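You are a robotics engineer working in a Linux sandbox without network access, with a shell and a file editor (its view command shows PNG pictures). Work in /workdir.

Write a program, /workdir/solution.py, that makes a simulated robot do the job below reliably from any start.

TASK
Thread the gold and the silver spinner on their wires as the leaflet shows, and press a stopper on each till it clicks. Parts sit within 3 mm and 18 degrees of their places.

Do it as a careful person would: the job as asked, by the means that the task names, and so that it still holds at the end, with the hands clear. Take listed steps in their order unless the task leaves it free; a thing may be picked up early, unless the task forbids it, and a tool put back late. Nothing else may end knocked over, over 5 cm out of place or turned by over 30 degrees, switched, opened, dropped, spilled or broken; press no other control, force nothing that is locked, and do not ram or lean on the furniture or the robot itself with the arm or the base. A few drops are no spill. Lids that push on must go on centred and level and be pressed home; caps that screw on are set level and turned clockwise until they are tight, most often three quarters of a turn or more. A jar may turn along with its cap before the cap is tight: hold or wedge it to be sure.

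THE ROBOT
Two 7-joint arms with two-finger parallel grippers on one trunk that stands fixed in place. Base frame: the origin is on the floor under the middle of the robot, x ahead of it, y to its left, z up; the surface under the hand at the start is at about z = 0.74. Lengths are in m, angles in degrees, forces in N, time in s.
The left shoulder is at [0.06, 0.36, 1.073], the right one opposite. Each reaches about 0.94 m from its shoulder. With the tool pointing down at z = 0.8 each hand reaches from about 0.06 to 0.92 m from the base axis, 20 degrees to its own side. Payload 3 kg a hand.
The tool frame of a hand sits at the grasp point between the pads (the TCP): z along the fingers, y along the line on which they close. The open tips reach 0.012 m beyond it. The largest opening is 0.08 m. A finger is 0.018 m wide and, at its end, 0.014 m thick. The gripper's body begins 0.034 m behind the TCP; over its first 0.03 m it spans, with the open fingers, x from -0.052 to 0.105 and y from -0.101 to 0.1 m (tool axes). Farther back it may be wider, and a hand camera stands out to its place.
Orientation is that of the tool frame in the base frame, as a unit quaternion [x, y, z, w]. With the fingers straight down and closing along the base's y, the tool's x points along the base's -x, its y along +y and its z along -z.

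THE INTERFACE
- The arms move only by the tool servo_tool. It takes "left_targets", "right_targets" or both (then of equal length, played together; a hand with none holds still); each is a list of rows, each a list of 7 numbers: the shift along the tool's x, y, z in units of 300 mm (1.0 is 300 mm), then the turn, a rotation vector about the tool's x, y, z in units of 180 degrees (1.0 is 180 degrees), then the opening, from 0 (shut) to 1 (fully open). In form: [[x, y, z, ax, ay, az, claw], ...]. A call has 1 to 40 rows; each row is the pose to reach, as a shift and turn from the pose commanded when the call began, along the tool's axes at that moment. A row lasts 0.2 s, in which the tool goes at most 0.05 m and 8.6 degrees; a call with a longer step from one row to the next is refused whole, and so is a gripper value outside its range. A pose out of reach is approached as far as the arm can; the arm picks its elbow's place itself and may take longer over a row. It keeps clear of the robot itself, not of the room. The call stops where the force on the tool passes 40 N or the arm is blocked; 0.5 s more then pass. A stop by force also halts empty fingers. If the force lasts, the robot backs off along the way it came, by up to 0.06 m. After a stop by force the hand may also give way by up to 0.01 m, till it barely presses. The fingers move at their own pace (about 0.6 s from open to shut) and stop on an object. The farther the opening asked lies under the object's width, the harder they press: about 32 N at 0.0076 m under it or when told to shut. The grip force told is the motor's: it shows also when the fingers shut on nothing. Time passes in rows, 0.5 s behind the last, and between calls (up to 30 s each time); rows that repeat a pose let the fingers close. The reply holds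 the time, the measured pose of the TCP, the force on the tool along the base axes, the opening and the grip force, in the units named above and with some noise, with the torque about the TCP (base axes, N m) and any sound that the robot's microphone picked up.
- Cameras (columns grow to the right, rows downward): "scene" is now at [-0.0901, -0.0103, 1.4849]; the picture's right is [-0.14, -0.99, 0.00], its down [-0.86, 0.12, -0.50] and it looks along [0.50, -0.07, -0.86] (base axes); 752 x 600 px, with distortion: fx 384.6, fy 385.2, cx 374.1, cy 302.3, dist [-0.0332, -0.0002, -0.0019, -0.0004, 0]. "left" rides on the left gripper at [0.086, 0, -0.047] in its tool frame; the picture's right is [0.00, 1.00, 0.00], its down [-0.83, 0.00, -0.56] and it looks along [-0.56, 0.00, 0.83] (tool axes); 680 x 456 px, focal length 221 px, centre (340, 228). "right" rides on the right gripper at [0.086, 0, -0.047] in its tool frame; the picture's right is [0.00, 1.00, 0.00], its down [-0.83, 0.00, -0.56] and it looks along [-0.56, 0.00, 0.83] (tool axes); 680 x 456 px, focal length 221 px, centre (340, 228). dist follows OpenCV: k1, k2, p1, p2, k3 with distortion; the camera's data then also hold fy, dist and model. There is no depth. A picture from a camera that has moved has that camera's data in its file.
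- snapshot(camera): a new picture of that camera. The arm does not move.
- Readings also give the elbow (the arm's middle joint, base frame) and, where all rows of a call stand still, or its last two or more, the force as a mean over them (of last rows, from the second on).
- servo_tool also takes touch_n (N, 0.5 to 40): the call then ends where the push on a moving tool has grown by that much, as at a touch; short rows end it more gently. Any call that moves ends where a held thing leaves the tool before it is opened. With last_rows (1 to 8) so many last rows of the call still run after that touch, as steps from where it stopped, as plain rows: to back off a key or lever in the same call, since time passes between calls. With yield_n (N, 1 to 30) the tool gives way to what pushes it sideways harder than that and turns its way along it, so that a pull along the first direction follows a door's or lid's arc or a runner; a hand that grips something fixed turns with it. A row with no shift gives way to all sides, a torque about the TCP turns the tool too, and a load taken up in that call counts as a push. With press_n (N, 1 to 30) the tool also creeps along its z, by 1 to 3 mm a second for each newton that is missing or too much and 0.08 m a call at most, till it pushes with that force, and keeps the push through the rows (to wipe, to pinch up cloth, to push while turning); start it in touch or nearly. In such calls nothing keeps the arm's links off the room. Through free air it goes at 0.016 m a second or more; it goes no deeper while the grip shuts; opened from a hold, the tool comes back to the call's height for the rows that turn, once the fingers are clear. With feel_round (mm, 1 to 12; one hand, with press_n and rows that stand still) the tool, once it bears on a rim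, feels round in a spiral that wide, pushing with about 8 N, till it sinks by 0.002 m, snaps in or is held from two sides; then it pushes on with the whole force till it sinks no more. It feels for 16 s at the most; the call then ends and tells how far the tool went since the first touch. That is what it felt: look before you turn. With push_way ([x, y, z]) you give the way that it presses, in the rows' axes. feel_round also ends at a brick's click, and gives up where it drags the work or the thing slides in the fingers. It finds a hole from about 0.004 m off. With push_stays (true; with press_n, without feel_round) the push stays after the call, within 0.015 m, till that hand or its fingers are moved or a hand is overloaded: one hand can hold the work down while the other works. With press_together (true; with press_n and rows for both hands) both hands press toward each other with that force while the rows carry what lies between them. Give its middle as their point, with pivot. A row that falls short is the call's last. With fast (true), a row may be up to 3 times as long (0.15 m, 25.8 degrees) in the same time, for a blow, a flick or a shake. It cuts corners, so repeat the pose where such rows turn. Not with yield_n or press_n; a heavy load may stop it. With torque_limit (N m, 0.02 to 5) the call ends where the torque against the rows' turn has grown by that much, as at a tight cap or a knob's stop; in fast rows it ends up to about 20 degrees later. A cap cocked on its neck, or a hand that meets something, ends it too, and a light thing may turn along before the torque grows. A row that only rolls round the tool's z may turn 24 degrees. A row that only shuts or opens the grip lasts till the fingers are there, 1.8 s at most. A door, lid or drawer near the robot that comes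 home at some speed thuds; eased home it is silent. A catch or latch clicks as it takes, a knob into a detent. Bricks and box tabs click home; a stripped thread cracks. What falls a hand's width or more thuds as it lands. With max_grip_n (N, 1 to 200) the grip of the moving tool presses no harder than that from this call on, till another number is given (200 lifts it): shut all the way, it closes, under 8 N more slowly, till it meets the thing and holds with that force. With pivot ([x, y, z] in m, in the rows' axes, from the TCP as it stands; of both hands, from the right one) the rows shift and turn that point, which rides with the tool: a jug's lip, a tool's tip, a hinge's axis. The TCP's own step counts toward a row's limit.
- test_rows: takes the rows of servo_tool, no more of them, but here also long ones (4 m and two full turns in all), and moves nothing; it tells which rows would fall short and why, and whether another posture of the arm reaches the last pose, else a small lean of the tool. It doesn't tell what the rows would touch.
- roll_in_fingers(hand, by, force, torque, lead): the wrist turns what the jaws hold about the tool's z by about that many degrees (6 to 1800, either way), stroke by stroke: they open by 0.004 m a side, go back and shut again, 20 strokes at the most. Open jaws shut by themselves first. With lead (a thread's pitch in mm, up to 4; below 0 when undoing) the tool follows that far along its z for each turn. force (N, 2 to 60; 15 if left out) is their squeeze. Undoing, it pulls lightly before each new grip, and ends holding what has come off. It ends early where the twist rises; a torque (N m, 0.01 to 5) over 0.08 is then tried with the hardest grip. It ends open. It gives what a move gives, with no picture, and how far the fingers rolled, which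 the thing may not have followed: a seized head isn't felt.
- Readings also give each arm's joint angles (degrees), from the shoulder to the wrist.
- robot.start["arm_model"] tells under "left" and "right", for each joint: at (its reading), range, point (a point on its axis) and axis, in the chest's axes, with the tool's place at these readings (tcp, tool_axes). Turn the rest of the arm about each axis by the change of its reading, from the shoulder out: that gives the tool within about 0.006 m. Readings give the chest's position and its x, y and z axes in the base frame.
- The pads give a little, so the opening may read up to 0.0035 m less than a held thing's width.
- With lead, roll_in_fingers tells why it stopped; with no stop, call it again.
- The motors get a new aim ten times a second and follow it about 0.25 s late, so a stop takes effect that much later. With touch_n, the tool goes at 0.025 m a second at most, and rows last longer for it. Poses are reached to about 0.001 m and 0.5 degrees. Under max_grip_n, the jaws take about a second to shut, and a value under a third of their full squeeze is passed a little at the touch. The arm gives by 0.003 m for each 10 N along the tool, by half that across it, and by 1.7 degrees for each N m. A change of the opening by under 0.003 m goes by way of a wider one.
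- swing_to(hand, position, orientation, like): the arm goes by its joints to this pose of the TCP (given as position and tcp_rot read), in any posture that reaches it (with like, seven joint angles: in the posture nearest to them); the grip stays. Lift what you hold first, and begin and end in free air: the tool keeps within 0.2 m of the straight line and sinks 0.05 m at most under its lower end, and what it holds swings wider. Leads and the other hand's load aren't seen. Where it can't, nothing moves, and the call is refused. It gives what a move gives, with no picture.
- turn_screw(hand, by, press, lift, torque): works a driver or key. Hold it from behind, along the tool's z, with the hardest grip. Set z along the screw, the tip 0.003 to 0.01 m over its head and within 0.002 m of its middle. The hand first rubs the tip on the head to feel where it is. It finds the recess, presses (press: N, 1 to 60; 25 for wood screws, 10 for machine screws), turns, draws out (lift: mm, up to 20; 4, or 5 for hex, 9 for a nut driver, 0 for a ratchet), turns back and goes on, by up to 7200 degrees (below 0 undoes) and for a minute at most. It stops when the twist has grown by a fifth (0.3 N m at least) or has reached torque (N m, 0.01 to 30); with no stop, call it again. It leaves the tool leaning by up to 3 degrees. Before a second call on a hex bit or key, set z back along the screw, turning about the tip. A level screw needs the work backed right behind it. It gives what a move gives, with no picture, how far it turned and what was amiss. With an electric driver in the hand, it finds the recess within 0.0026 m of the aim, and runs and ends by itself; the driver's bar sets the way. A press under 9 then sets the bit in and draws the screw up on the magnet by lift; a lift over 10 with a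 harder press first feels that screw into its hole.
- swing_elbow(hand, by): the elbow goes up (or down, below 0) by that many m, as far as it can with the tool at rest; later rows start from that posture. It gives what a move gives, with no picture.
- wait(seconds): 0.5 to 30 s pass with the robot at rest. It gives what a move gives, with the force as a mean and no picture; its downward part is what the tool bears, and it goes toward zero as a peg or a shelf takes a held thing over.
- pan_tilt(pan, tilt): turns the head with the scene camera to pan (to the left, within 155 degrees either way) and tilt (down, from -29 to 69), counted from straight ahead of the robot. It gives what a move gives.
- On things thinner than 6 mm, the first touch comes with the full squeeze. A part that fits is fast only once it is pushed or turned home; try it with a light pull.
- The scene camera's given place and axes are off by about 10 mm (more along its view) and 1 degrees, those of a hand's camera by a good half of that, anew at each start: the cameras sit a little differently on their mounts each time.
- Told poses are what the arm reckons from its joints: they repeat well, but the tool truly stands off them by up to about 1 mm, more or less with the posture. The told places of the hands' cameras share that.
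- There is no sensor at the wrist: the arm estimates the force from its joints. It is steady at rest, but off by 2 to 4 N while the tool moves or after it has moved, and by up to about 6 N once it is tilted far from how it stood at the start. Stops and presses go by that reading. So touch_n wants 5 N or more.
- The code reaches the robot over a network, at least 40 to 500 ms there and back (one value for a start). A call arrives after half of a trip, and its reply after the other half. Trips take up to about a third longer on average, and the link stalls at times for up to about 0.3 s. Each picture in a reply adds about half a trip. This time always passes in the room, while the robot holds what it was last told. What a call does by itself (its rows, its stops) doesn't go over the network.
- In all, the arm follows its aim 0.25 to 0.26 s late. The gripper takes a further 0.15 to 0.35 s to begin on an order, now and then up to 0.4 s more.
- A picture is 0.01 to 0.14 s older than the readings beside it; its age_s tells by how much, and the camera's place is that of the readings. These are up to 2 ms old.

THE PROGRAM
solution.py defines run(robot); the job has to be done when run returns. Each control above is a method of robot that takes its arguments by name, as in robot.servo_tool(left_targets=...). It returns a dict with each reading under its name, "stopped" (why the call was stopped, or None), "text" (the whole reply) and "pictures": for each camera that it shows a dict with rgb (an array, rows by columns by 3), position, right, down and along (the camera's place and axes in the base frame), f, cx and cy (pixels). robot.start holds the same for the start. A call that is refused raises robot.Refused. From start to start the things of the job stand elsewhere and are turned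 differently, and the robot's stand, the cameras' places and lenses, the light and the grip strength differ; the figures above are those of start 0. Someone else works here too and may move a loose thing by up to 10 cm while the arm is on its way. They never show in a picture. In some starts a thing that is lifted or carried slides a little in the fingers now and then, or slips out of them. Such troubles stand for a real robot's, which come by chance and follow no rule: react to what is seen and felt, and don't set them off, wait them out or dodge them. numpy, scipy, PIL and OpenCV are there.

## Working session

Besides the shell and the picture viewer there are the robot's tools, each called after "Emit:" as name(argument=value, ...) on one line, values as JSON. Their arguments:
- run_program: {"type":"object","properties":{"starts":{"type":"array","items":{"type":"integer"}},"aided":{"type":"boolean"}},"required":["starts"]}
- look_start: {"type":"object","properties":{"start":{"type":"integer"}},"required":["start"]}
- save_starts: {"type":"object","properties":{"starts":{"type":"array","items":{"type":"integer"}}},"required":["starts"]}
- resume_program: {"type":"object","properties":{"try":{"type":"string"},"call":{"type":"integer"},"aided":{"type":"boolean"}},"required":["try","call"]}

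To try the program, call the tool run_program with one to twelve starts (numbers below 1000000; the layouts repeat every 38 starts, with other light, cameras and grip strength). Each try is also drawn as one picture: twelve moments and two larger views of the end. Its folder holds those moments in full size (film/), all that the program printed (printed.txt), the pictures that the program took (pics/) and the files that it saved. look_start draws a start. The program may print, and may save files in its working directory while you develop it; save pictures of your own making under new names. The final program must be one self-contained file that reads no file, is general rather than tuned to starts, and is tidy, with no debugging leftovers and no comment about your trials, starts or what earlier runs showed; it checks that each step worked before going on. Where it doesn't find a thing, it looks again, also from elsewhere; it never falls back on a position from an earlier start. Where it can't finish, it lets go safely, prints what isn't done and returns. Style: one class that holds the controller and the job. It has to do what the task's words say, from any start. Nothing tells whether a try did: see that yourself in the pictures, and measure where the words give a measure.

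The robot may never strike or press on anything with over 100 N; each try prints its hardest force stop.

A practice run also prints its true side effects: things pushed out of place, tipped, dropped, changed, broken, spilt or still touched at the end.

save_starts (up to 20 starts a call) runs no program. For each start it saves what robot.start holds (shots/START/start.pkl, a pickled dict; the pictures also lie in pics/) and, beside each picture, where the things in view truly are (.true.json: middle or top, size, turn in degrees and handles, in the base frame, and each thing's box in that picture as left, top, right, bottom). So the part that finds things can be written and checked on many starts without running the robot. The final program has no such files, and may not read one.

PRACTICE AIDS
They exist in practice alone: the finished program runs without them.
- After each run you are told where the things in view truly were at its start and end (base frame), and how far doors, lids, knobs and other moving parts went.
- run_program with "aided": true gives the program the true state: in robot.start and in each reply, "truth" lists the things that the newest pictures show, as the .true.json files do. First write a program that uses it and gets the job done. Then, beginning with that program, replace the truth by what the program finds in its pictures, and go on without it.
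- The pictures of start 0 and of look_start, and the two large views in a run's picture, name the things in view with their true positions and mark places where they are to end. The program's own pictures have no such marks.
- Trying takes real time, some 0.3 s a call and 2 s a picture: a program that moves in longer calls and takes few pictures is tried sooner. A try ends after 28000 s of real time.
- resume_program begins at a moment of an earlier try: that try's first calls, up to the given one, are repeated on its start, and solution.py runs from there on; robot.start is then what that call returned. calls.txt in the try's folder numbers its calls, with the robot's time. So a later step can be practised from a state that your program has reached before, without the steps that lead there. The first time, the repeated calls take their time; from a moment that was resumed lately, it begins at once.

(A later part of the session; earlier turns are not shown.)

```bash
cd /workdir; cat src/65_push.py; cat dev/v50.py
```

```text
# ---------------------------------------------------------------- planning pushes
# A stroke is a straight and level path of the tool on which a fingertip skims the ground toward a part.

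PUSHING = (6 * MM, 78 * MM)  # the openings at which the fingers push together and singly
# The spans of a stroke's figures: the tool's yaw, pitch and roll, which finger leads, the heading,
# how far beside and before the part it begins (in shares of the part's size) and its length.
STROKE_SPANS = np.array([(-30, 390), (-45, 45), (-15, 15), (-1, 1), (-30, 390), (-1, 1), (0.3, 1), (0.03, 0.13)])
FINGER_CORE = np.array([(-5, -3.5, -200), (5, 3.5, 10)]) * MM  # a box that lies 4 mm under the skin of a finger


def rested(part, frames, ground):
    """The poses in which a part comes to rest after it was pushed to these."""
    sort, rest = part.sort, part.sort.rests[nearest_rest(part.sort, part.pose)[0]]
    yaws = yaw_of(turn_of(frames @ inverse(part.pose) @ true_hold(part).poses[0]) @ yawed_rolled_tilted(rest).T)
    return rest_poses(sort, apply(frames, sort.middle), rest + np.outer(yaws, X), ground)


def awkwardness(sort, frames, reliefs):
    """About what it would cost to pick a part up, for each of some poses that differ in place and yaw alone."""
    part = Record(sort=sort, pose=frames[0])
    held = rough_holds(part)[0] if righting_tilt(part) else true_hold(part)
    spin, pitch, offset = grid(both_ways(25, 25) if len(held.leaf) else [0], spaced(-105, 105, 15), [-4, 4]).T
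    grips = pose(held.waist * Z, attitude(spin, pitch)) @ pose((np.outer(offset, X) - 8.5 * Z) * MM)
    grips = inverse(part.pose) @ held.poses[::2, None] @ grips
    costs = 12 * np.sin(spin * DEG) ** 2 + excess(lean_of(part.pose @ grips), 42, 55)
    usable = (costs < 6) & ~np.array([[pinches(held.leaf, grip) for grip in row] for row in grips])
    tools, jaws, least = frames[:, None] @ grips[usable], fingers(held.width, held.width + 2 * min(GAPS)), np.inf
    for hand in SIDE:
        postures = costs[usable] + strain(hand, tools)
        likely = np.arange(len(tools))[:, None], np.argsort(postures + crowding(hand, tools, jaws, reliefs, 16))[:, :5]
        totals = postures[likely] + crowding(hand, tools[likely], jaws, reliefs, 300)
        least = np.minimum(least, totals.min(1, initial=1e6))
    return least


def pushed(part, paths, opening, friction):
    """For each of some strokes, the poses through which it slides a part, given the friction at the finger."""
    frames, stride = [np.tile(part.pose, (len(paths), 1, 1))], place_of(paths[:, -1] - paths[:, 0]) / 80
    for count in range(80):
        tools, points = shifted(paths[:, 0], count * stride), apply(frames[-1], part.sort.outside)
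        away = apply(inverse(tools), points)
        away[..., 1] -= np.sign(away[..., 1]) * (opening / 2 + 7 * MM)
        away -= np.clip(away, *FINGER_CORE)
        contact, middle = (np.arange(len(paths)), length(away).argmin(1)), apply(frames[-1], part.sort.middle)
        normal = unit(np.einsum("nij,nj->ni", turn_of(tools), away[contact]) * [1, 1, 0] + 0.01 * stride)
        sideways, lever = np.cross(Z, normal), np.cross(Z, points[contact] - middle) / part.sort.footing
        sticking = stride - lever * (dot(lever, stride) / (1 + dot(lever, lever)))[:, None]
        slant = np.clip(dot(sticking, sideways) / np.maximum(dot(sticking, normal), 1e-9), -friction, friction)
        force = normal + slant[:, None] * sideways
        depth = np.clip(4 * MM - length(away[contact]), 0, 1.5 * length(stride))
        shift = force * (depth / np.maximum(1 + dot(lever, force) * dot(lever, normal), 0.5))[:, None]
        turn = rotation(np.outer(dot(lever, shift) / part.sort.footing, Z))
        frames.append(pose(middle + shift, turn) @ pose(-middle) @ frames[-1])
    return np.stack(frames[::5], 1)


def strokes_for(figures, part, opening, relief):
    """The strokes that rows of figures describe, and which begin clear of the part and low enough to meet it."""
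    yaw, pitch, roll, side, heading, aside, before, distance = figures.T
    ahead, turns = spun(heading) @ X, attitude(yaw, pitch) @ rotation(np.outer(roll * DEG, X))
    starts = (middle_of(part) + part.sort.extent * aside[:, None] * np.cross(Z, ahead)
              - (part.sort.extent + 22 * MM) * before[:, None] * ahead)
    tools = pose(starts, turns) @ pose(np.outer(np.sign(side), (opening / 2 + 7 * MM) * Y) - 12 * MM * Z)
    paths = shifted(tools[:, None], np.linspace(0, distance[:, None] * ahead, 13, axis=1))
    jaws, cloud = fingers(opening, opening), cloud_of(part)
    tips = apply(paths, jaws[jaws[:, 2] > 11 * MM][:16])
    lifts = 1.6 * MM - headroom(relief, tips).min(1)
    paths[..., 2, 3] += lifts[:, None]
    with_part = heaped(relief, [cloud + circle(4 * MM, 12)[:, None] + 4 * MM * Z])
    clear = headroom(with_part, apply(paths[:, 0], jaws[:300])) > 0
    return paths, clear & (tips[..., 2].min((1, 2)) + lifts < cloud[:, 2].max() - 6 * MM)


def rate_strokes(hand, opening, paths, costs, part, reliefs):
    """The full costs of the likelier strokes, which tell above all how hard it is to grip the part afterward."""
    jaws, ends = fingers(opening, opening), paths[:, [0, -1]]
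    costs = costs + worst(strain(hand, ends) + lean_of(ends) / 20)
    some = np.flatnonzero(costs < 12)
    some = some[costs[some] + worst(crowding(hand, ends[some], jaws, reliefs, 250)) < 12][:200]
    totals = np.full(len(paths), np.inf)
    totals[some] = [costs[index] + crowding(hand, paths[index], jaws, reliefs).max() for index in some]
    for sway, friction in ((2 * MM, 0.2), (-2 * MM, 0.2), (0, 1.0))[:3 * len(some)]:
        astray = sway * np.cross(Z, unit(place_of(paths[some, -1:] - paths[some, :1])))
        frames = pushed(part, shifted(paths[some], astray), opening, friction)
        jams = np.count_nonzero(clearances(reliefs[1], apply(frames, part.sort.outside)) < -2.5 * MM, axis=-1)
        idle = length(apply(frames[:, -1], part.sort.outside) - apply(part.pose, part.sort.outside)).max(1) < 10 * MM
        grip_costs = awkwardness(part.sort, rested(part, frames[:, -1], reliefs[1]), reliefs)
        totals[some] += (jams.max(1) - jams[:, 0] + UNFIT * idle + 4 * np.log1p(grip_costs)) / 3
    return totals


def plan_push(part, reliefs, favourites, aversion):
    """A stroke that pushes a part to where it is easier to grip, or None. Its figures join the favourites.

    Strokes are drawn by lot, and then again and again ever closer round the best ones.
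    """
    def best_of(figures, hand, opening):
        paths, usable = strokes_for(figures, part, opening, reliefs[3])
        costs = rate_strokes(hand, opening, paths, np.where(usable, aversion(hand, paths[:, 0]), np.inf), part, reliefs)
        best = np.argsort(costs)[:12]
        pick = Record(tool=paths[best[0], 0], opening=opening, cost=(costs[best[0]] + 20 * opening) / 3)
        return Record(hand=hand, pick=pick, place=Record(tool=paths[best[0], -1]), figures=figures[best])

    def near(figures, spread, count):
        scattered = lots.normal(np.tile(figures, (count, 1)), spread * (high - low))
        return np.vstack([figures, np.clip(scattered, low, high)])

    lots, (low, high) = np.random.default_rng(len(favourites)), STROKE_SPANS.T
    drawn = np.vstack([*(near(figures, 0.01, 15) for figures in favourites[-3:]),
                       lots.uniform(low, high, (15000, len(low)))])
    plans = [best_of(drawn, hand, opening) for hand in SIDE for opening in PUSHING]
    for spread, count in ((0.08, 2), (0.05, 1), (0.025, 1)):
        plans.sort(key=lambda plan: plan.pick.cost)
        plans = [best_of(near(plan.figures, spread, 150), plan.hand, plan.pick.opening) for plan in plans[:count]]
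    favourites.append(plans[0].figures[:1])
    if plans[0].pick.cost > 12.5:
        return None
    plans[0].pick.cost += np.interp(plans[0].pick.cost, [5, 12.5], [0, 15])  # for the further pushes that it will take
    return plans[0]


# ---------------------------------------------------------------- planning to shove the jig

JIG_LEEWAY = 43 * MM  # how far the jig may end from where it stood
JIG_FOOTING = 0.1  # how far from its middle it rubs on the table
ARM_GIVE = 5 * MM  # how far the arm gives before the jig slides
JIG_SOLE = block((-99, -36, 1), (99, 36, 1), 4)
# Where the jig can be pushed, as frames on its sides with x pointing inward.
JIG_TOUCHES = np.array([pose(turn=spun(heading + side)) @ pose(np.array([-depth, aside, 12]) * MM)
                        for heading, depth, asides in ((0, 100, [0]), (90, 37.5, [-85, -45, 0, 45, 85]))
                        for side in (0, 180) for aside in asides])
NO_JIG = pose(-Z)


def plan_nudge(bench, target, reliefs, aversion):
    """A stroke that pushes the jig nearer to a target pose, or None. Its jig is where that should get to."""
    def costs_at_end(hand, tools):
        ends = shifted(tools, (motion @ wanted + 8 * MM) * touch[:3, 0])
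        return aversion(hand, tools) + strain(hand, ends) + crowding(hand, ends, fingers(0, 0), fixtures, 150)

    error, fixtures, plans = inverse(bench.jig) @ target, obstacles(with_jig(bench, NO_JIG), []), []
    wanted = place_of(error) + JIG_FOOTING * error[1, 0] * Z
    motions = JIG_TOUCHES[:, :3, 0] + np.cross(place_of(JIG_TOUCHES), JIG_TOUCHES[:, :3, 0]) * Z / JIG_FOOTING
    gains, (back, yaw) = unit(motions) @ wanted, grid([14, 20, 26, 32], np.arange(0, 360, 15)).T
    for touch, motion, gain in zip(bench.jig @ JIG_TOUCHES, motions, gains):
        x, y, turn = gain * unit(motion)
        after = bench.jig @ pose([x, y, 0], rotation(turn / JIG_FOOTING * Z))
        tips = touch @ pose(np.outer(-back * MM, X), attitude(yaw))
        if gain > max(gains.max() / 2, 4 * MM) and headroom(fixtures[1], apply(after, JIG_SOLE)) > 0:
            if plan := best_sweep(tips[:, None], back / 20 + 12 * (1 - gain / gains.max()), MM, reliefs, costs_at_end):
                jaws = apply(inverse(touch) @ plan.pick.tool, fingers(plan.pick.opening, plan.pick.opening))
                distance = motion @ wanted + ARM_GIVE - jaws[jaws[:, 2] < 13 * MM, 0].max()
                plan.place.tool = shifted(plan.pick.tool, distance * touch[:3, 0])
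                plans.append(altered(plan, jig=after))
    return min(plans, key=lambda plan: plan.pick.cost, default=None)


def plan_shove(part, goal, bench, origin, reliefs_for, aversion):
    """The first stroke toward a target pose of the jig that lets the arm carry a part off to a goal; or None.

    The jig stays near its origin. reliefs_for gives the reliefs without a part or with the jig elsewhere.
    """
    def grip_cost(target):
        carry = plan_carry(rough_holds(part)[:1], reliefs_for(without=part, jig=target), goal, aversion, UNFIT)
        return carry.pick.cost if carry else np.inf

    if grip_cost(NO_JIG) > UNFIT / 2:
        return None
    slides = square(JIG_LEEWAY, 11 * MM)
    targets = origin @ pose(slides[length(slides) < JIG_LEEWAY + MM])
    targets = targets[length(place_of(targets - bench.jig)) > 8 * MM]
    targets = targets[headroom(obstacles(with_jig(bench, NO_JIG), [])[3], apply(targets, JIG_SOLE)) > 0]
    on_parts = headroom(reliefs_for(jig=NO_JIG)[3], apply(targets, JIG_SOLE)) < 0
    travels = np.abs(place_of(inverse(bench.jig) @ targets)).sum(1)
    costs = 6 * on_parts + travels / (20 * MM) + [grip_cost(target) for target in targets]
    for best in np.argsort(costs)[:np.count_nonzero(costs < UNFIT)]:
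        jig, strokes = bench.jig, []
        while len(strokes) < 4 and (stroke := plan_nudge(altered(bench, jig=jig), targets[best],
                                                         reliefs_for(jig=jig), aversion)):
            jig = stroke.jig
            strokes.append(stroke)
        if strokes and length(apply(jig, JIG_SOLE) - apply(targets[best], JIG_SOLE)).max() < 8 * MM:
            strokes[0].pick.cost = (costs[best] + max(stroke.pick.cost for stroke in strokes)) / 3
            return altered(strokes[0], target=targets[best])
    return None


exec(open('/workdir/dev/lib.py').read())
STROKE_SPANS[2]=(-40,40)
def plan_push(part, reliefs, favourites, aversion,seed=0):
    def best_of(figures, hand, opening):
        paths, usable = strokes_for(figures, part, opening, reliefs[3])
        costs = rate_strokes(hand, opening, paths, np.where(usable, aversion(hand, paths[:, 0]), np.inf), part, reliefs)
        best = np.argsort(costs)[:12]
        pick = Record(tool=paths[best[0], 0], opening=opening, cost=(costs[best[0]] + 20 * opening) / 3)
        return Record(hand=hand, pick=pick, place=Record(tool=paths[best[0], -1]), figures=figures[best],n=np.isfinite(costs).sum())
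    def near(figures, spread, count):
        scattered = lots.normal(np.tile(figures, (count, 1)), spread * (high - low))
        return np.vstack([figures, np.clip(scattered, low, high)])
    lots, (low, high) = np.random.default_rng(len(favourites)+seed), STROKE_SPANS.T
    drawn = np.vstack([*(near(figures, 0.01, 15) for figures in favourites[-3:]), lots.uniform(low, high, (40000, len(low)))])
    plans = [best_of(drawn, hand, opening) for hand in SIDE for opening in PUSHING]
    for spread, count in ((0.08, 4),(0.08, 4),(0.06, 3), (0.05, 2),(0.05, 2), (0.025, 2),(0.025, 1)):
        plans.sort(key=lambda plan: plan.pick.cost); print('      ',['%s%d:%.1f/%d'%(p.hand[0],p.pick.opening*1e3,p.pick.cost,p.n) for p in plans])
        plans = [best_of(near(plan.figures, spread, 300), plan.hand, plan.pick.opening) for plan in plans[:count]]
    favourites.append(plans[0].figures[:1]); return plans[0]
b,f,C,cnt=get(sys.argv[1]); R=obstacles(b,C+stack_clouds(b.jig,cnt)); G=table_goal(b,R,place_of(f.pose),.02,0); fav=[]
for k in range(4):
    p=plan_push(f,R,fav,NOAV,int(sys.argv[2]))
    print(p.hand,'%.1f'%p.pick.cost,p.pick.opening,p.figures[0],np.rint(place_of(p.place.tool-p.pick.tool)*1e3))
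    f.pose=rested(f,pushed(f,np.array([[p.pick.tool,p.place.tool]]),p.pick.opening,.5)[:,-1],R[1])[0]; a=awkwardness(f.sort,f.pose[None],R)[0]
    print('  ->',place_of(f.pose)*1e3,np.arctan2(f.pose[1,0],f.pose[0,0])/DEG,a,flush=True)
    if a<6: break
```

```bash
cd /workdir; sed -n 1,340p src/90_job.py
```

```text
# ---------------------------------------------------------------- the job

class SpinnerJob:
    """Drives the robot through the job. A step that doesn't work raises RuntimeError and is tried anew."""

    def __init__(self, robot):
        self.robot, self.reading = robot, robot.start
        self.mounts, self.gains = {}, dict.fromkeys(SIDE, 1.0)
        for self.hand in ("right", "left"):
            self.mounts[self.hand] = inverse(self.tool()) @ told_camera(robot.start["pictures"][self.hand])
        self.opening = 0.08
        self.bench = None
        self.surveys = 0
        self.loose = []  # sightings of the parts that lie on the bench
        self.held = None  # the sighting, in the tool frame, of the part in the fingers
        self.stacks = ([], [])  # sightings, in the jig's frame, of the parts on each wire
        self.lost = {}  # by the name of its sort, the place where a part went missing
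        self.refuted = []  # sightings that a closer look didn't bear out
        self.unreached = []  # hands and the tool poses that they didn't get to
        self.abandoned = {}  # by wire, why work on it was given up
        self.deeds = []  # what has been done so far, and to which sort of part
        self.strokes = []  # the figures of the best strokes that were planned so far
        self.shoved = np.eye(4)  # the pose to which the jig has been shoved, from where it stood
        self.snags = []  # clouds of points where the fingertips came down on something unforeseen

    # ------------------------------------------------------------ the controller

    def read(self, name):
        return np.array(self.reading[f"{self.hand}_{name}"])

    def tool(self):
        return pose(self.read("position"), Rotation.from_quat(self.read("tcp_rot")).as_matrix())

    def heard(self, sound):
        return sound in self.reading.get("heard", "")

    def is_at(self, goal, distance, degrees):
        error = inverse(goal) @ self.tool()
        return length(place_of(error)) < distance and length(rotation_vector(turn_of(error))) < degrees * DEG

    def play(self, poses, **options):
        """Goes through tool poses; tells whether nothing stopped the hand."""
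        rows = rows_for(self.tool(), np.array(poses), self.opening)
        self.reading = self.robot.servo_tool(**{f"{self.hand}_targets": rows}, **options)
        if self.held and self.read("gripper_width") < 3 * MM:
            name, self.held = self.held.sort.name, None
            self.lost[name] = place_of(self.tool())
            raise RuntimeError(f"the {name} is not in the fingers")
        return not self.reading["stopped"]

    def move(self, goal, step=0.045, **options):
        """Goes straight to a tool pose and comes to rest. A tiny turn is left out, as it would only shake the tool."""
        if self.is_at(goal, np.inf, 0.8):
            goal = pose(place_of(goal), turn_of(self.tool()))
        for _ in range(3):
            poses = way(self.hand, self.tool(), goal, step)
            if len(poses) <= 20:
                return self.play([*poses, goal, goal], **options)
            if not self.play(poses[:20], **options):
                break
        return False

    def shift(self, vector, step=0.01, **options):
        return self.move(shifted(self.tool(), vector), step, **options)

    def settle(self, goal):
        """Takes out what is left of the error in the tool's place."""
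        for _ in range(3):
            if not self.is_at(goal, 0.45 * MM, np.inf):
                self.shift(place_of(goal) - place_of(self.tool()), 2 * MM)

    def reach(self, goal, step=0.045, **options):
        """Goes straight to a tool pose and makes sure that the hand got there."""
        if not (self.move(goal, step, **options) and self.is_at(goal, 5 * MM, 3)):
            self.unreached.append((self.hand, goal))
            raise RuntimeError(f"the {self.hand} hand didn't arrive ({self.reading['stopped'] or 'it fell short'})")

    def travel(self, goal):
        """Goes to a tool pose over whatever is in the way."""
        for stop in plan_route(self.hand, self.tool(), goal, self.opening, self.reliefs()[14])[:-1]:
            if not (self.is_at(stop, 3 * MM, 1) or np.allclose(stop, goal) or self.move(stop)):
                raise RuntimeError(f"the {self.hand} hand was stopped on its way ({self.reading['stopped']})")
        self.reach(goal)

    def set_jaws(self, opening, **options):
        self.opening = opening
        self.play([self.tool()] * 3, **options)

    def let_go(self, opening):
        self.held = None
        self.set_jaws(opening)
        self.shift(30 * MM * Z)

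    def withdraw(self, station=PARK):
        """Rises and goes by the joints to a station, which also keeps the elbow from drifting toward the wall."""
        self.shift(max(1.0 - self.tool()[2, 3], 0) * Z, 0.045)
        goal = own_side(self.hand, *station)
        self.reading = self.robot.swing_to(hand=self.hand, position=place_of(goal).tolist(), like=EASY_POSTURE,
                                           orientation=Rotation.from_matrix(turn_of(goal)).as_quat().tolist())

    def use(self, hand):
        if hand != self.hand:
            self.withdraw()
            self.hand = hand

    def look(self):
        picture = self.robot.snapshot(camera=self.hand)["pictures"][self.hand]
        return self.view_of(picture, self.tool())

    def view_of(self, picture, tool):
        rgb = np.uint8(np.minimum(picture["rgb"] * self.gains[self.hand], 255))
        return make_view({**picture, "rgb": rgb}, tool, self.mounts[self.hand], self.read("gripper_width"))

    def aversion(self, hand, tools):
        """The cost of changing hands, of turning the tool, and of poses like those that weren't reached."""
        def turn_from(tool):
            return np.arccos(np.clip((np.sum(turn_of(tools) * turn_of(tool), axis=(-1, -2)) - 1) / 2, -1, 1)) / DEG

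        costs = np.minimum(turn_from(self.tool()) / 100, 0.4) if hand == self.hand else 0.8
        for its_hand, tool in self.unreached:
            near = (its_hand == hand) & (length((place_of(tools) - place_of(tool))[..., :2]) < 0.03)
            costs = costs + near * excess(turn_from(tool), 20, 10)
        return costs

    def can_reach(self, goal):
        """Asks the robot whether the hand gets to a tool pose from above."""
        above = shifted(goal, max(0.95 - goal[2, 3], 0) * Z)
        rows = rows_for(self.tool(), np.array([*way(self.hand, self.tool(), above)[::-3][::-1], goal]), 0.04)
        if "fall short" in self.robot.test_rows(**{f"{self.hand}_targets": rows})["text"]:
            self.unreached.append((self.hand, goal))
            return False
        return True

    def choose_stance(self, tools, costs, width, reliefs):
        """The best of some tool poses that the robot says it can reach."""
        for _ in range(8):
            stance = best_stance(self.hand, tools, costs + strain(self.hand, tools) + self.aversion(self.hand, tools),
                                 width, reliefs)
            if not stance:
                break
            if self.can_reach(stance.tool):
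                return stance
        raise RuntimeError(f"there is no room for the {self.hand} hand")

    def look_at(self, place, height, earlier=(), side=X, leeway=180):
        """A view of a place with the tool that high over it: within some degrees of a side, but unlike earlier ones."""
        yaw, pitch, retreat = grid(np.arange(0, 360, 15), [-25, 0, 25], [0, 0.03, 0.07, 0.12]).T
        homeward = unit(place_of(own_side(self.hand, *HOME)) - place)
        tools = pose(place + height * Z + np.outer(retreat, homeward), attitude(yaw, pitch))
        sides = unit(tools[:, :3, 0] * [1, 1, 0])
        costs = np.abs(pitch) / 15 + retreat / 0.02 + excess(angle_between(sides, side) / DEG, leeway, leeway + 100)
        costs += sum(excess(dot(sides, unit(view.tool[:3, 0] * [1, 1, 0])), -0.3, 0.7) for view in earlier)
        self.opening = 0.0 if self.held else WIDE
        self.travel(self.choose_stance(tools, costs, 0.036, self.reliefs()).tool)
        return self.look()

    # ------------------------------------------------------------ knowing the bench

    def reliefs(self, without=None, wires=(0, 1), jig=None):
        """What the hands have to keep clear of, or would have to with the jig at another pose."""
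        bench = self.bench if jig is None else with_jig(self.bench, jig)
        clouds = [cloud_of(part) for part in self.loose if part is not without] + self.snags
        clouds += [apply(bench.jig, cloud_of(part)) for part in sum(self.stacks, []) if part is not without]
        return obstacles(bench, clouds, wires)

    def survey(self):
        """Looks the bench over with both hands, each time from somewhat other places, and finds what lies on it."""
        sway = np.sin(self.surveys * np.array([2.1, 4.0, 0, 1.3, 2.6])) * [0.02, 0.05, 0, 25, 8]
        self.surveys += 1
        views = []
        for hand in sorted(SIDE, key=lambda hand: (hand == self.hand) == (self.bench is None)):
            self.use(hand)
            self.opening = 0.08
            shots = []
            for station in SURVEY:
                (self.pass_by if self.bench else self.move)(own_side(hand, *(station + sway)))
                shots.append((self.robot.snapshot(camera=hand)["pictures"][hand], self.tool()))
            if not self.bench:
                self.mounts[hand] = true_mount([self.view_of(*shot) for shot in shots], self.opening)
                self.gains[hand] *= table_white([self.view_of(*shot) for shot in shots])
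            views += [self.view_of(*shot) for shot in shots]
        if not self.bench:
            self.find_bench(views)
        self.check_jig(views[-1])
        self.check_boards(views[::3])
        wanted = [sorts[wire] for wire in (0, 1) for sorts in STEPS[len(self.stacks[wire]):]]
        self.loose = find_parts(wanted, views, self.bench, self.refuted)

    def pass_by(self, station):
        """Goes as near to a place to look from as there is room for."""
        reliefs = self.reliefs()
        stations = way(self.hand, own_side(self.hand, *HOME), station, 0.02)
        if stance := best_stance(self.hand, stations, np.linspace(1, 0, len(stations)), 0.066, reliefs):
            for stop in plan_route(self.hand, self.tool(), stance.tool, self.opening, reliefs[14]):
                if not self.is_at(stop, 3 * MM, 1):
                    self.move(stop)

    def find_bench(self, views):
        self.bench = find_fixtures([view for k, view in enumerate(views) if k % len(SURVEY) in (0, 3, 5)])
        if not self.bench:
            raise RuntimeError("the jig, the boards and the leaflet don't all show")
        self.place_jig(self.bench.jig)

    def jig_form(self, topmost=0):
        return jig_shape([len(stack) for stack in self.stacks], topmost)

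    def place_jig(self, jig):
        self.bench = with_jig(self.bench, jig)

    def check_jig(self, view):
        """Tells whether a view shows the jig elsewhere than it was, and takes note if so."""
        former = self.bench.jig
        jig, quality = find_jig(view, self.jig_form(), former)
        if quality > 0.5 and quality > fit(self.jig_form(), former, [view], FLAT)[1] + 0.1:
            self.place_jig(jig)
        return length(apply(self.bench.jig - former, JIG_SOLE)).max() > 3 * MM

    def check_boards(self, views):
        """Takes note if views show that a board has been pushed, and the parts on it along with it."""
        for number, board in enumerate(self.bench.boards):
            if (moved := moved_board(board, views)) is not None:
                for part in self.loose:
                    if np.all(np.abs(place_of(inverse(board) @ part.pose)[:2]) < (0.1, 0.09)):
                        part.pose = moved @ inverse(board) @ part.pose
                self.bench.boards[number] = moved
                self.place_jig(self.bench.jig)

    def fit_jig(self, views):
        """Fits the jig's pose to close views; tells whether they show it where it was, and seeks it if not.

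        The topmost parts on the wires stand in for the labels where those are out of the picture.
        """
        form, least = pictured(self.jig_form(), self.bench.jig, views[-1]), 0.42
        if len(form.creases) < 20:
            form, least = pictured(self.jig_form(2), self.bench.jig, views[-1]), 0.3
        jig, quality = fit(form, self.bench.jig, views, [MM, MM, 0, 0, 0, DEG], reach=4)
        if quality < 0.6 and self.check_jig(views[-1]):
            return False
        if quality > least:
            self.place_jig(jig)
        else:
            self.seek_jig()
        return quality > least

    def seek_jig(self):
        views = []
        for least in (0.55, 0.5, 0.45, 0.4):
            views.append(self.look_at(place_of(self.bench.jig), 0.24, views))
            jig, quality = find_jig(views[-1], self.jig_form(), self.bench.jig)
            if quality > least:
                return self.place_jig(jig)
        raise RuntimeError("the jig doesn't show")

    def search_near(self, place, sort):
        """Looks for a part on the bench round a place."""
        views = []
        for _ in range(3):
            views.append(self.look_at(np.array([*place[:2], TABLE]), 0.16, views))
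        self.check_boards(views)
        self.loose = find_parts([sort], views, self.bench, self.refuted, self.loose, place)

    def locate(self, sort):
        """A sighting of a loose part of that sort. An unknown one is sought where it was lost, then everywhere."""
        if sort.name in self.lost:
            self.search_near(self.lost.pop(sort.name), sort)
        for last in (False, False, True):
            parts = [part for part in self.loose if part.sort is sort]
            if parts:
                return max(parts, key=lambda part: part.rating)
            if not last:
                self.survey()
        raise LookupError(f"the {sort.name} isn't to be seen")

    def forget(self, part):
        self.loose = [other for other in self.loose if other is not part]
        self.snags = []

    def lose(self, part):
        self.forget(part)
        self.lost[part.sort.name] = middle_of(part)

    # ------------------------------------------------------------ picking up

    def plan(self, planner, *arguments):
        """The best of a planner's plans that the robot says it can follow, or None."""
        for _ in range(8):
            plan = planner(*arguments, self.aversion)
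            if not plan:
                break
            self.use(plan.hand)
            if self.can_reach(plan.pick.tool) and self.can_reach(plan.place.tool):
                return plan
        return None

    def goal_on(self, wire):
        return wire_goal(self.bench.jig, wire, len(self.stacks[wire]), self.reliefs(wires=[1 - wire]))

    def options(self, part, wire):
        """What can be done about a part: deeds, their costs over that of the grip, their planners and what those take.

        The part is threaded at once. If it lies awkwardly, it is first laid on a free patch of the table
        or pushed out of its corner, or the jig makes way for the arm.
        """
        reliefs = self.reliefs(without=part)
        yield "thread", 0, plan_carry, [true_hold(part)], reliefs, self.goal_on(wire)
        patch = table_goal(self.bench, self.reliefs(), place_of(part.pose), 0.02, righting_tilt(part))
        yield "lay", 4, plan_carry, rough_holds(part), reliefs, patch
        if part.sort.family == "blade":
            yield "lay by the leaf", 6, plan_carry, [leaf_hold(part)], reliefs, patch
        yield "push", 6.5, plan_push, part, reliefs, self.strokes
        yield "shove", 8, plan_shove, part, patch, self.bench, self.bench.jig @ inverse(self.shoved), self.reliefs

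    def choose_plan(self, part, wire):
        """The cheapest plan for a part; a deed costs more each time that it has to be repeated."""
        best = None
        for deed, extra, *planning in self.options(part, wire):
            extra += 2 * self.deeds.count((deed, part.sort.name))
            plan = (not best or best.cost > extra + 2.5) and self.plan(*planning)
            if plan and (not best or plan.pick.cost + extra < best.cost):
                best = altered(plan, deed=deed, cost=plan.pick.cost + extra)
        if not best:
            self.use("left" if part.pose[1, 3] > 0 else "right")
            views = []
            for height in (0.1, 0.04):
                self.observe(part, self.look_at(middle_of(part), height, views), views)
            self.lose(part)
            raise RuntimeError(f"there is no way to grip the {part.sort.name}")
        self.use(best.hand)
        return best

    def observe(self, part, view, views):
        """Adds a view to those of a loose part and brings its sighting up to date.

        A part that has been found again just where it seemed to be missing is taken to lie in a shadow.
        """
        if self.tool()[2, 3] > TABLE + 0.09:
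            self.check_boards([view])
            if self.check_jig(view):
                raise RuntimeError("the jig has been moved")
        sort, newest = part.sort, windows([view], middle_of(part), part.sort.extent + 20 * MM)
```

```bash
cd /workdir; sed -n 341,649p src/90_job.py
```

```text
        if clear_views(part, newest, self.bench.ground):
            clear = clear_views(part, views, self.bench.ground) + newest
            seen = rated(sort, sight(sort, middle_of(part), clear, self.bench, 5 * MM).pose, clear, evenly_lit=False)
            least = 0.25 if sort.family == "blade" else 0.2
            if seen.rating > least and score(sort.shape, seen.pose[None], newest) > 0.14:
                part.pose, part.rating = seen.pose, seen.rating
            elif times_refuted(part, self.refuted) % 2:
                return
            else:
                self.refuted.append(part)
                self.lose(part)
                raise RuntimeError(f"the {sort.name} isn't where it was seen")
        views += newest

    def lookout(self, plan, height):
        """The tool pose at that height over a plan's grip, or higher if the wide open fingers need it."""
        tool = shifted(plan.pick.tool, height * Z)
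        return shifted(tool, max(3 * MM - headroom(self.reliefs()[3], apply(tool, fingers(0, WIDE))), 0) * Z)

    def examine(self, part, plan, views):
        """Comes down toward a part while looking at it, and looks from other sides too if that leaves a doubt."""
        self.opening = WIDE
        if plan.deed == "shove":
            return self.observe(part, self.look_at(middle_of(part), 0.1, views), views)
        for height in (0.1, 0.055, 0.02):
            self.travel(self.lookout(plan, height))
            self.observe(part, self.look(), views)
        for _ in range(7 - len(views)):
            if in_doubt(part, views, self.bench):
                self.observe(part, self.look_at(middle_of(part), 30 * MM, views[2:]), views)

    def approach(self, part, wire):
        """Brings a hand just over a part, with a fresh sighting of it; returns the plan for it."""
        plan, views = self.choose_plan(part, wire), {hand: [] for hand in SIDE}
        for _ in range(3):
            self.examine(part, plan, views[plan.hand])
            plan = self.choose_plan(part, wire)
            if plan.deed == "shove" or self.is_at(self.lookout(plan, 0.02), 12 * MM, 17):
                return plan
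        self.travel(self.lookout(plan, 0.02))
        return plan

    def descend(self, tool, opening):
        """Lowers the fingers to a tool pose, feeling for anything that is in their way."""
        self.opening = opening
        self.reach(shifted(tool, max(self.tool()[2, 3] - tool[2, 3], 0) * Z))
        if not self.move(shifted(tool, 3 * MM * Z), 5 * MM, touch_n=8):
            jaws = fingers(opening, opening)
            self.snags.append(apply(self.tool(), jaws[jaws[:, 2] > 11 * MM]))
            raise RuntimeError("the fingers met something on their way down")
        self.shift(place_of(tool) - place_of(self.tool()), 1.5 * MM)

    def pick_up(self, part, plan):
        """Grips a part and lifts it clear."""
        exact = plan.deed == "thread"
        self.descend(plan.pick.tool, plan.pick.opening)
        self.forget(part)
        frame = plan.pick.tool @ inverse(plan.grip) if exact else part.pose
        self.held = altered(part, pose=inverse(self.tool()) @ frame)
        self.refuted.append(part)  # until the fingers have met it
        self.set_jaws(0)
        self.refuted.pop()
        if exact and abs(self.read("gripper_width") + 1.3 * MM - plan.width) > 2 * MM:
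            self.let_go(plan.pick.opening)
            self.loose.append(part)
            raise RuntimeError(f"the fingers didn't close squarely on the {part.sort.name}")
        self.held.pose[1, 3] *= not exact
        self.shift(25 * MM * Z, 5 * MM)

    def push(self, part, plan):
        """Feels for the ground beside a part, and skims along it to push the part."""
        self.descend(shifted(plan.pick.tool, 2 * MM * Z), plan.pick.opening)
        self.creep(5 * MM, MM, 3.5)
        for lift in (2 * MM, MM):
            self.shift(lift * Z)
            if self.shift(place_of(plan.place.tool - self.tool()) * [1, 1, 0], 5 * MM, touch_n=10):
                break
        part.pose = pushed(part, np.array([[plan.pick.tool, self.tool()]]), self.opening, 0.5)[0, -1]
        self.lose(part)
        self.shift(3 * MM * unit(place_of(plan.pick.tool - plan.place.tool)))
        self.shift(30 * MM * Z)

    def shove(self, plan):
        """Pushes the jig to a plan's target stroke by stroke, and sees each time where it got to."""
        target = plan.target
        for _ in range(5):
            former, self.opening = self.bench.jig, plan.pick.opening
            self.travel(self.lookout(plan, 0.02))
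            self.descend(plan.pick.tool, plan.pick.opening)
            for _ in range(6):  # the jig is so heavy that it may stop the hand on the way
                start = self.tool()
                if self.move(plan.place.tool, 4 * MM) or self.is_at(start, 1.5 * MM, np.inf):
                    break
            self.shift(4 * MM * unit(place_of(plan.pick.tool - plan.place.tool)))
            self.shift(40 * MM * Z)
            self.place_jig(plan.jig)
            self.seek_jig()
            self.shoved = self.shoved @ inverse(former) @ self.bench.jig
            if not (plan := self.plan(plan_nudge, self.bench, target, self.reliefs())):
                break

    def set_down(self, tool):
        """Lays the held part on the table under a tool pose."""
        lowest = apply(tool, np.vstack([cloud_of(self.held), fingers(0, 0.03)]))[:, 2].min()
        landing = shifted(tool, (TABLE + MM - lowest) * Z)
        self.travel(shifted(landing, (15 * MM + self.held.sort.extent) * Z))
        self.move(landing, 4 * MM, touch_n=6)
        self.loose.append(altered(self.held, pose=self.tool() @ self.held.pose))
        self.let_go(self.read("gripper_width") + 14 * MM)

    # ------------------------------------------------------------ threading

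    def check_seat(self, view):
        """Takes note if a view shows that the held part has slid or turned between the pads."""
        fits = [sight_in_hand(self.held, view, *freedom) for freedom in ((MM, 0), (6 * MM, 0), (6 * MM, 20))]
        best = np.argmax([seen.rating - doubt for seen, doubt in zip(fits, (0, 0.12, 0.27))])
        if best:
            self.held = fits[best]

    def aim(self, wire):
        """Brings the held part just over a wire's tip, measuring both; returns where to let it go.

        Where the fingers would hide the wire, the first look is taken from farther back.
        """
        sort = self.held.sort
        for _ in range(4):
            goal = self.goal_on(wire)
            place = self.choose_stance(goal.poses @ inverse(self.held.pose), goal.costs, 2 * sort.radius, goal.reliefs)
            place.height, place.spin = goal.heights[place.index], goal.spins[place.index]
            high = self.over_wire(wire, place, WIRE_TIP + sort.half + 45 * MM)
            self.travel(high)
            if high[2, 0] > 0.3:
                self.shift(-0.07 * high[2, 0] * high[:3, 2] * [1, 1, 0])
            views = [self.look()]
            if self.fit_jig(views):
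                if not self.is_at(high, 5 * MM, 3):
                    self.reach(high)
                self.reach(self.over_wire(wire, place, WIRE_TIP + sort.half + 10 * MM), 0.012)
                views.append(self.look())
                self.check_seat(views[-1])
                if self.fit_jig(views):
                    return place
        raise RuntimeError(f"the {sort.name} can't be brought over its wire")

    def over_wire(self, wire, place, height):
        """The tool pose that puts the held part on a wire's axis at that height."""
        return on_wire(self.bench.jig, wire, height, place.spin) @ inverse(self.held.pose)

    def creep(self, depth, step, most):
        """Steps down until something pushes back with that force or snaps; tells whether nothing did."""
        rest, count = self.read("wrist_force"), int(np.ceil(depth / step))
        for _ in range(count):
            self.shift(-depth / count * Z)
            push = self.read("wrist_force") - rest
            if max(push[2], length(push[:2]) / 1.5) > most or self.heard("snap"):
                return False
        return True

    def start_on_wire(self, wire):
        """Feels the held part's bore onto a wire; returns where to let it go."""
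        place, sort = self.aim(wire), self.held.sort
        for along, across in ((0, 0), (1, 0), (-1, 0), (0, 1), (0, -1)):
            sideways = self.tool()[:3, 1]
            start = shifted(self.over_wire(wire, place, WIRE_TIP + sort.half + 2 * MM),
                            (along * np.cross(sideways, Z) + across * sideways) * min(sort.radius / 3, 1.8 * MM))
            self.move(start, 3 * MM)
            self.settle(start)
            unhindered = self.creep((7.5 if sort.family == "stopper" else 10) * MM, 2.1 * MM, 4)
            if unhindered or self.tool()[2, 3] < start[2, 3] - 7 * MM:
                return place
            self.move(shifted(start, 4 * MM * Z), 4 * MM)
            self.check_seat(self.look())
        raise RuntimeError(f"the {sort.name} doesn't go onto its wire")

    def thread(self, wire):
        """Slides the held part down a wire, or presses it on until it clicks if it is a stopper; returns its spin."""
        place = self.start_on_wire(wire)
        depth = self.tool()[2, 3] - self.over_wire(wire, place, place.height)[2, 3]
        if self.held.sort.family == "stopper":
            self.creep(depth + 7 * MM, MM, 15)
            if not self.heard("snap"):
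                raise RuntimeError("the stopper didn't click")
        else:
            self.shift(-depth * Z, 4 * MM, touch_n=7)
        self.let_go(place.opening)
        return place.spin

    def inspect(self, wire, step, spin=0.0):
        """Tells whether a step's part shows on its wire, and notes how it and the blade sit; spin is the blade's."""
        views = []
        for _ in range(4):
            tip = on_wire(self.bench.jig, wire, WIRE_TIP, spin)
            views.append(self.look_at(place_of(tip), 30 * MM, views, tip[:3, 0], 105 if step < BLADE_STEP else 45))
            self.fit_jig(views[-1:])
            for seen_step in sorted({min(step, BLADE_STEP), step}):
                part = sight_on_wire(seen_step, wire, self.bench.jig, views[-1:])
                if shown := part.rating > (0.28 if seen_step == BLADE_STEP else 0.2):
                    part.pose = inverse(self.bench.jig) @ part.pose
                    self.stacks[wire][seen_step:seen_step + 1] = [part]
            if shown:
                return True
        return False

    def blade_spin(self, wire):
        """By how many degrees a wire's blade, if it has one, is turned from pointing outward."""
        for blade in self.stacks[wire][BLADE_STEP:]:
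            leaf = apply(inverse(on_wire(np.eye(4), wire, 0)) @ blade.pose, LEAF_WAIST)
            return np.arctan2(leaf[1], leaf[0]) / DEG
        return 0.0

    def turn_blade(self, wire):
        """Swings a wire's blade toward pointing outward, with the open fingers as a fork."""
        blade = self.stacks[wire][BLADE_STEP]
        plan = self.plan(plan_swing, on_wire(self.bench.jig, wire, blade.pose[2, 3]), self.blade_spin(wire),
                         self.reliefs(without=blade))
        if not plan:
            raise RuntimeError(f"there is no room to turn the {WIRES[wire]} blade")
        self.deeds.append(("turn", blade.sort.name))
        self.opening = plan.pick.opening
        self.travel(shifted(plan.pick.tool, 45 * MM * Z))
        self.reach(plan.pick.tool, 5 * MM, touch_n=7)
        self.set_jaws(plan.width)
        self.play(plan.path, touch_n=8)
        self.let_go(plan.pick.opening)
        self.inspect(wire, BLADE_STEP, plan.spin)

    def add_part(self, wire):
        """One try at putting the next part on a wire."""
        step = len(self.stacks[wire])
        sort = STEPS[step][wire]
        if abs(self.read("joint angles")[2]) > 25:
            self.withdraw(HOME)
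        part = self.locate(sort)
        plan = self.approach(part, wire)
        self.deeds.append((plan.deed, sort.name))
        if plan.deed == "push":
            return self.push(part, plan)
        if plan.deed == "shove":
            return self.shove(plan)
        self.pick_up(part, plan)
        if plan.deed != "thread":
            self.set_down(plan.place.tool)
        elif not self.inspect(wire, step, self.thread(wire) * (step == BLADE_STEP)):
            self.lost[sort.name] = place_of(on_wire(self.bench.jig, wire, 0))
            raise RuntimeError(f"the {sort.name} isn't on its wire")

    def recover(self):
        """Gets the hand free and empty after a mishap."""
        if not self.held:
            self.set_jaws(max(self.opening, 12 * MM))
        self.shift(np.clip(0.95 - self.tool()[2, 3], 0, 0.05) * Z)
        if self.held:
            goal = table_goal(self.bench, self.reliefs(), place_of(self.tool()), 0.05, 0)
            self.set_down(self.choose_stance(goal.poses @ pose(turn=FINGERS_DOWN), 0, 0.025, goal.reliefs).tool)

    def attempt(self, action, *arguments):
        """Carries out an action and tells whether it worked; if it didn't, the hand is made free again."""
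        for tries, deed in enumerate([lambda: action(*arguments)] + 3 * [self.recover]):
            try:
                deed()
                return tries == 0
            except (RuntimeError, ValueError, self.robot.Refused) as trouble:
                print(f"Setback: {trouble}.")
        return False

    def do_step(self, step, wire):
        """Gets a step's part onto a wire, and has that wire's blade point outward afterward."""
        try:
            for _ in range(15):
                if wire not in self.abandoned and len(self.stacks[wire]) == step:
                    self.attempt(self.add_part, wire)
        except LookupError as trouble:
            self.abandoned[wire] = trouble
        if len(self.stacks[wire]) == step:
            self.abandoned.setdefault(wire, "too many tries went wrong")
        for _ in range(6):
            if abs(self.blade_spin(wire)) > 8:
                self.attempt(self.turn_blade, wire)

    def review(self, wire):
        """Looks at a finished spinner once more, and reopens its last step if the stopper isn't there."""
        if len(self.stacks[wire]) == len(STEPS) and not self.inspect(wire, len(STEPS) - 1, self.blade_spin(wire)):
            self.lost[self.stacks[wire].pop().sort.name] = place_of(self.bench.jig)

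    def report(self):
        for wire, name in enumerate(WIRES):
            if wire in self.abandoned:
                missing = ", ".join(sorts[wire].name for sorts in STEPS[len(self.stacks[wire]):])
                print(f"Not done: the {name} spinner lacks its {missing}, because {self.abandoned[wire]}.")
            if abs(self.blade_spin(wire)) > 18:
                print(f"Not done: the {name} blade doesn't point outward.")

    def run(self):
        for step, wire in itertools.product(range(len(STEPS)), (0, 1)):
            self.do_step(step, wire)
        for _ in range(3):  # until a review finds nothing to mend
            done = len(self.deeds)
            for wire in (1, 0):
                self.attempt(self.review, wire)
                self.do_step(len(STEPS) - 1, wire)
            if len(self.deeds) == done:
                break
        if not self.attempt(self.withdraw):
            self.attempt(self.withdraw, HOME)
        self.report()


def run(robot):
    SpinnerJob(robot).run()
```

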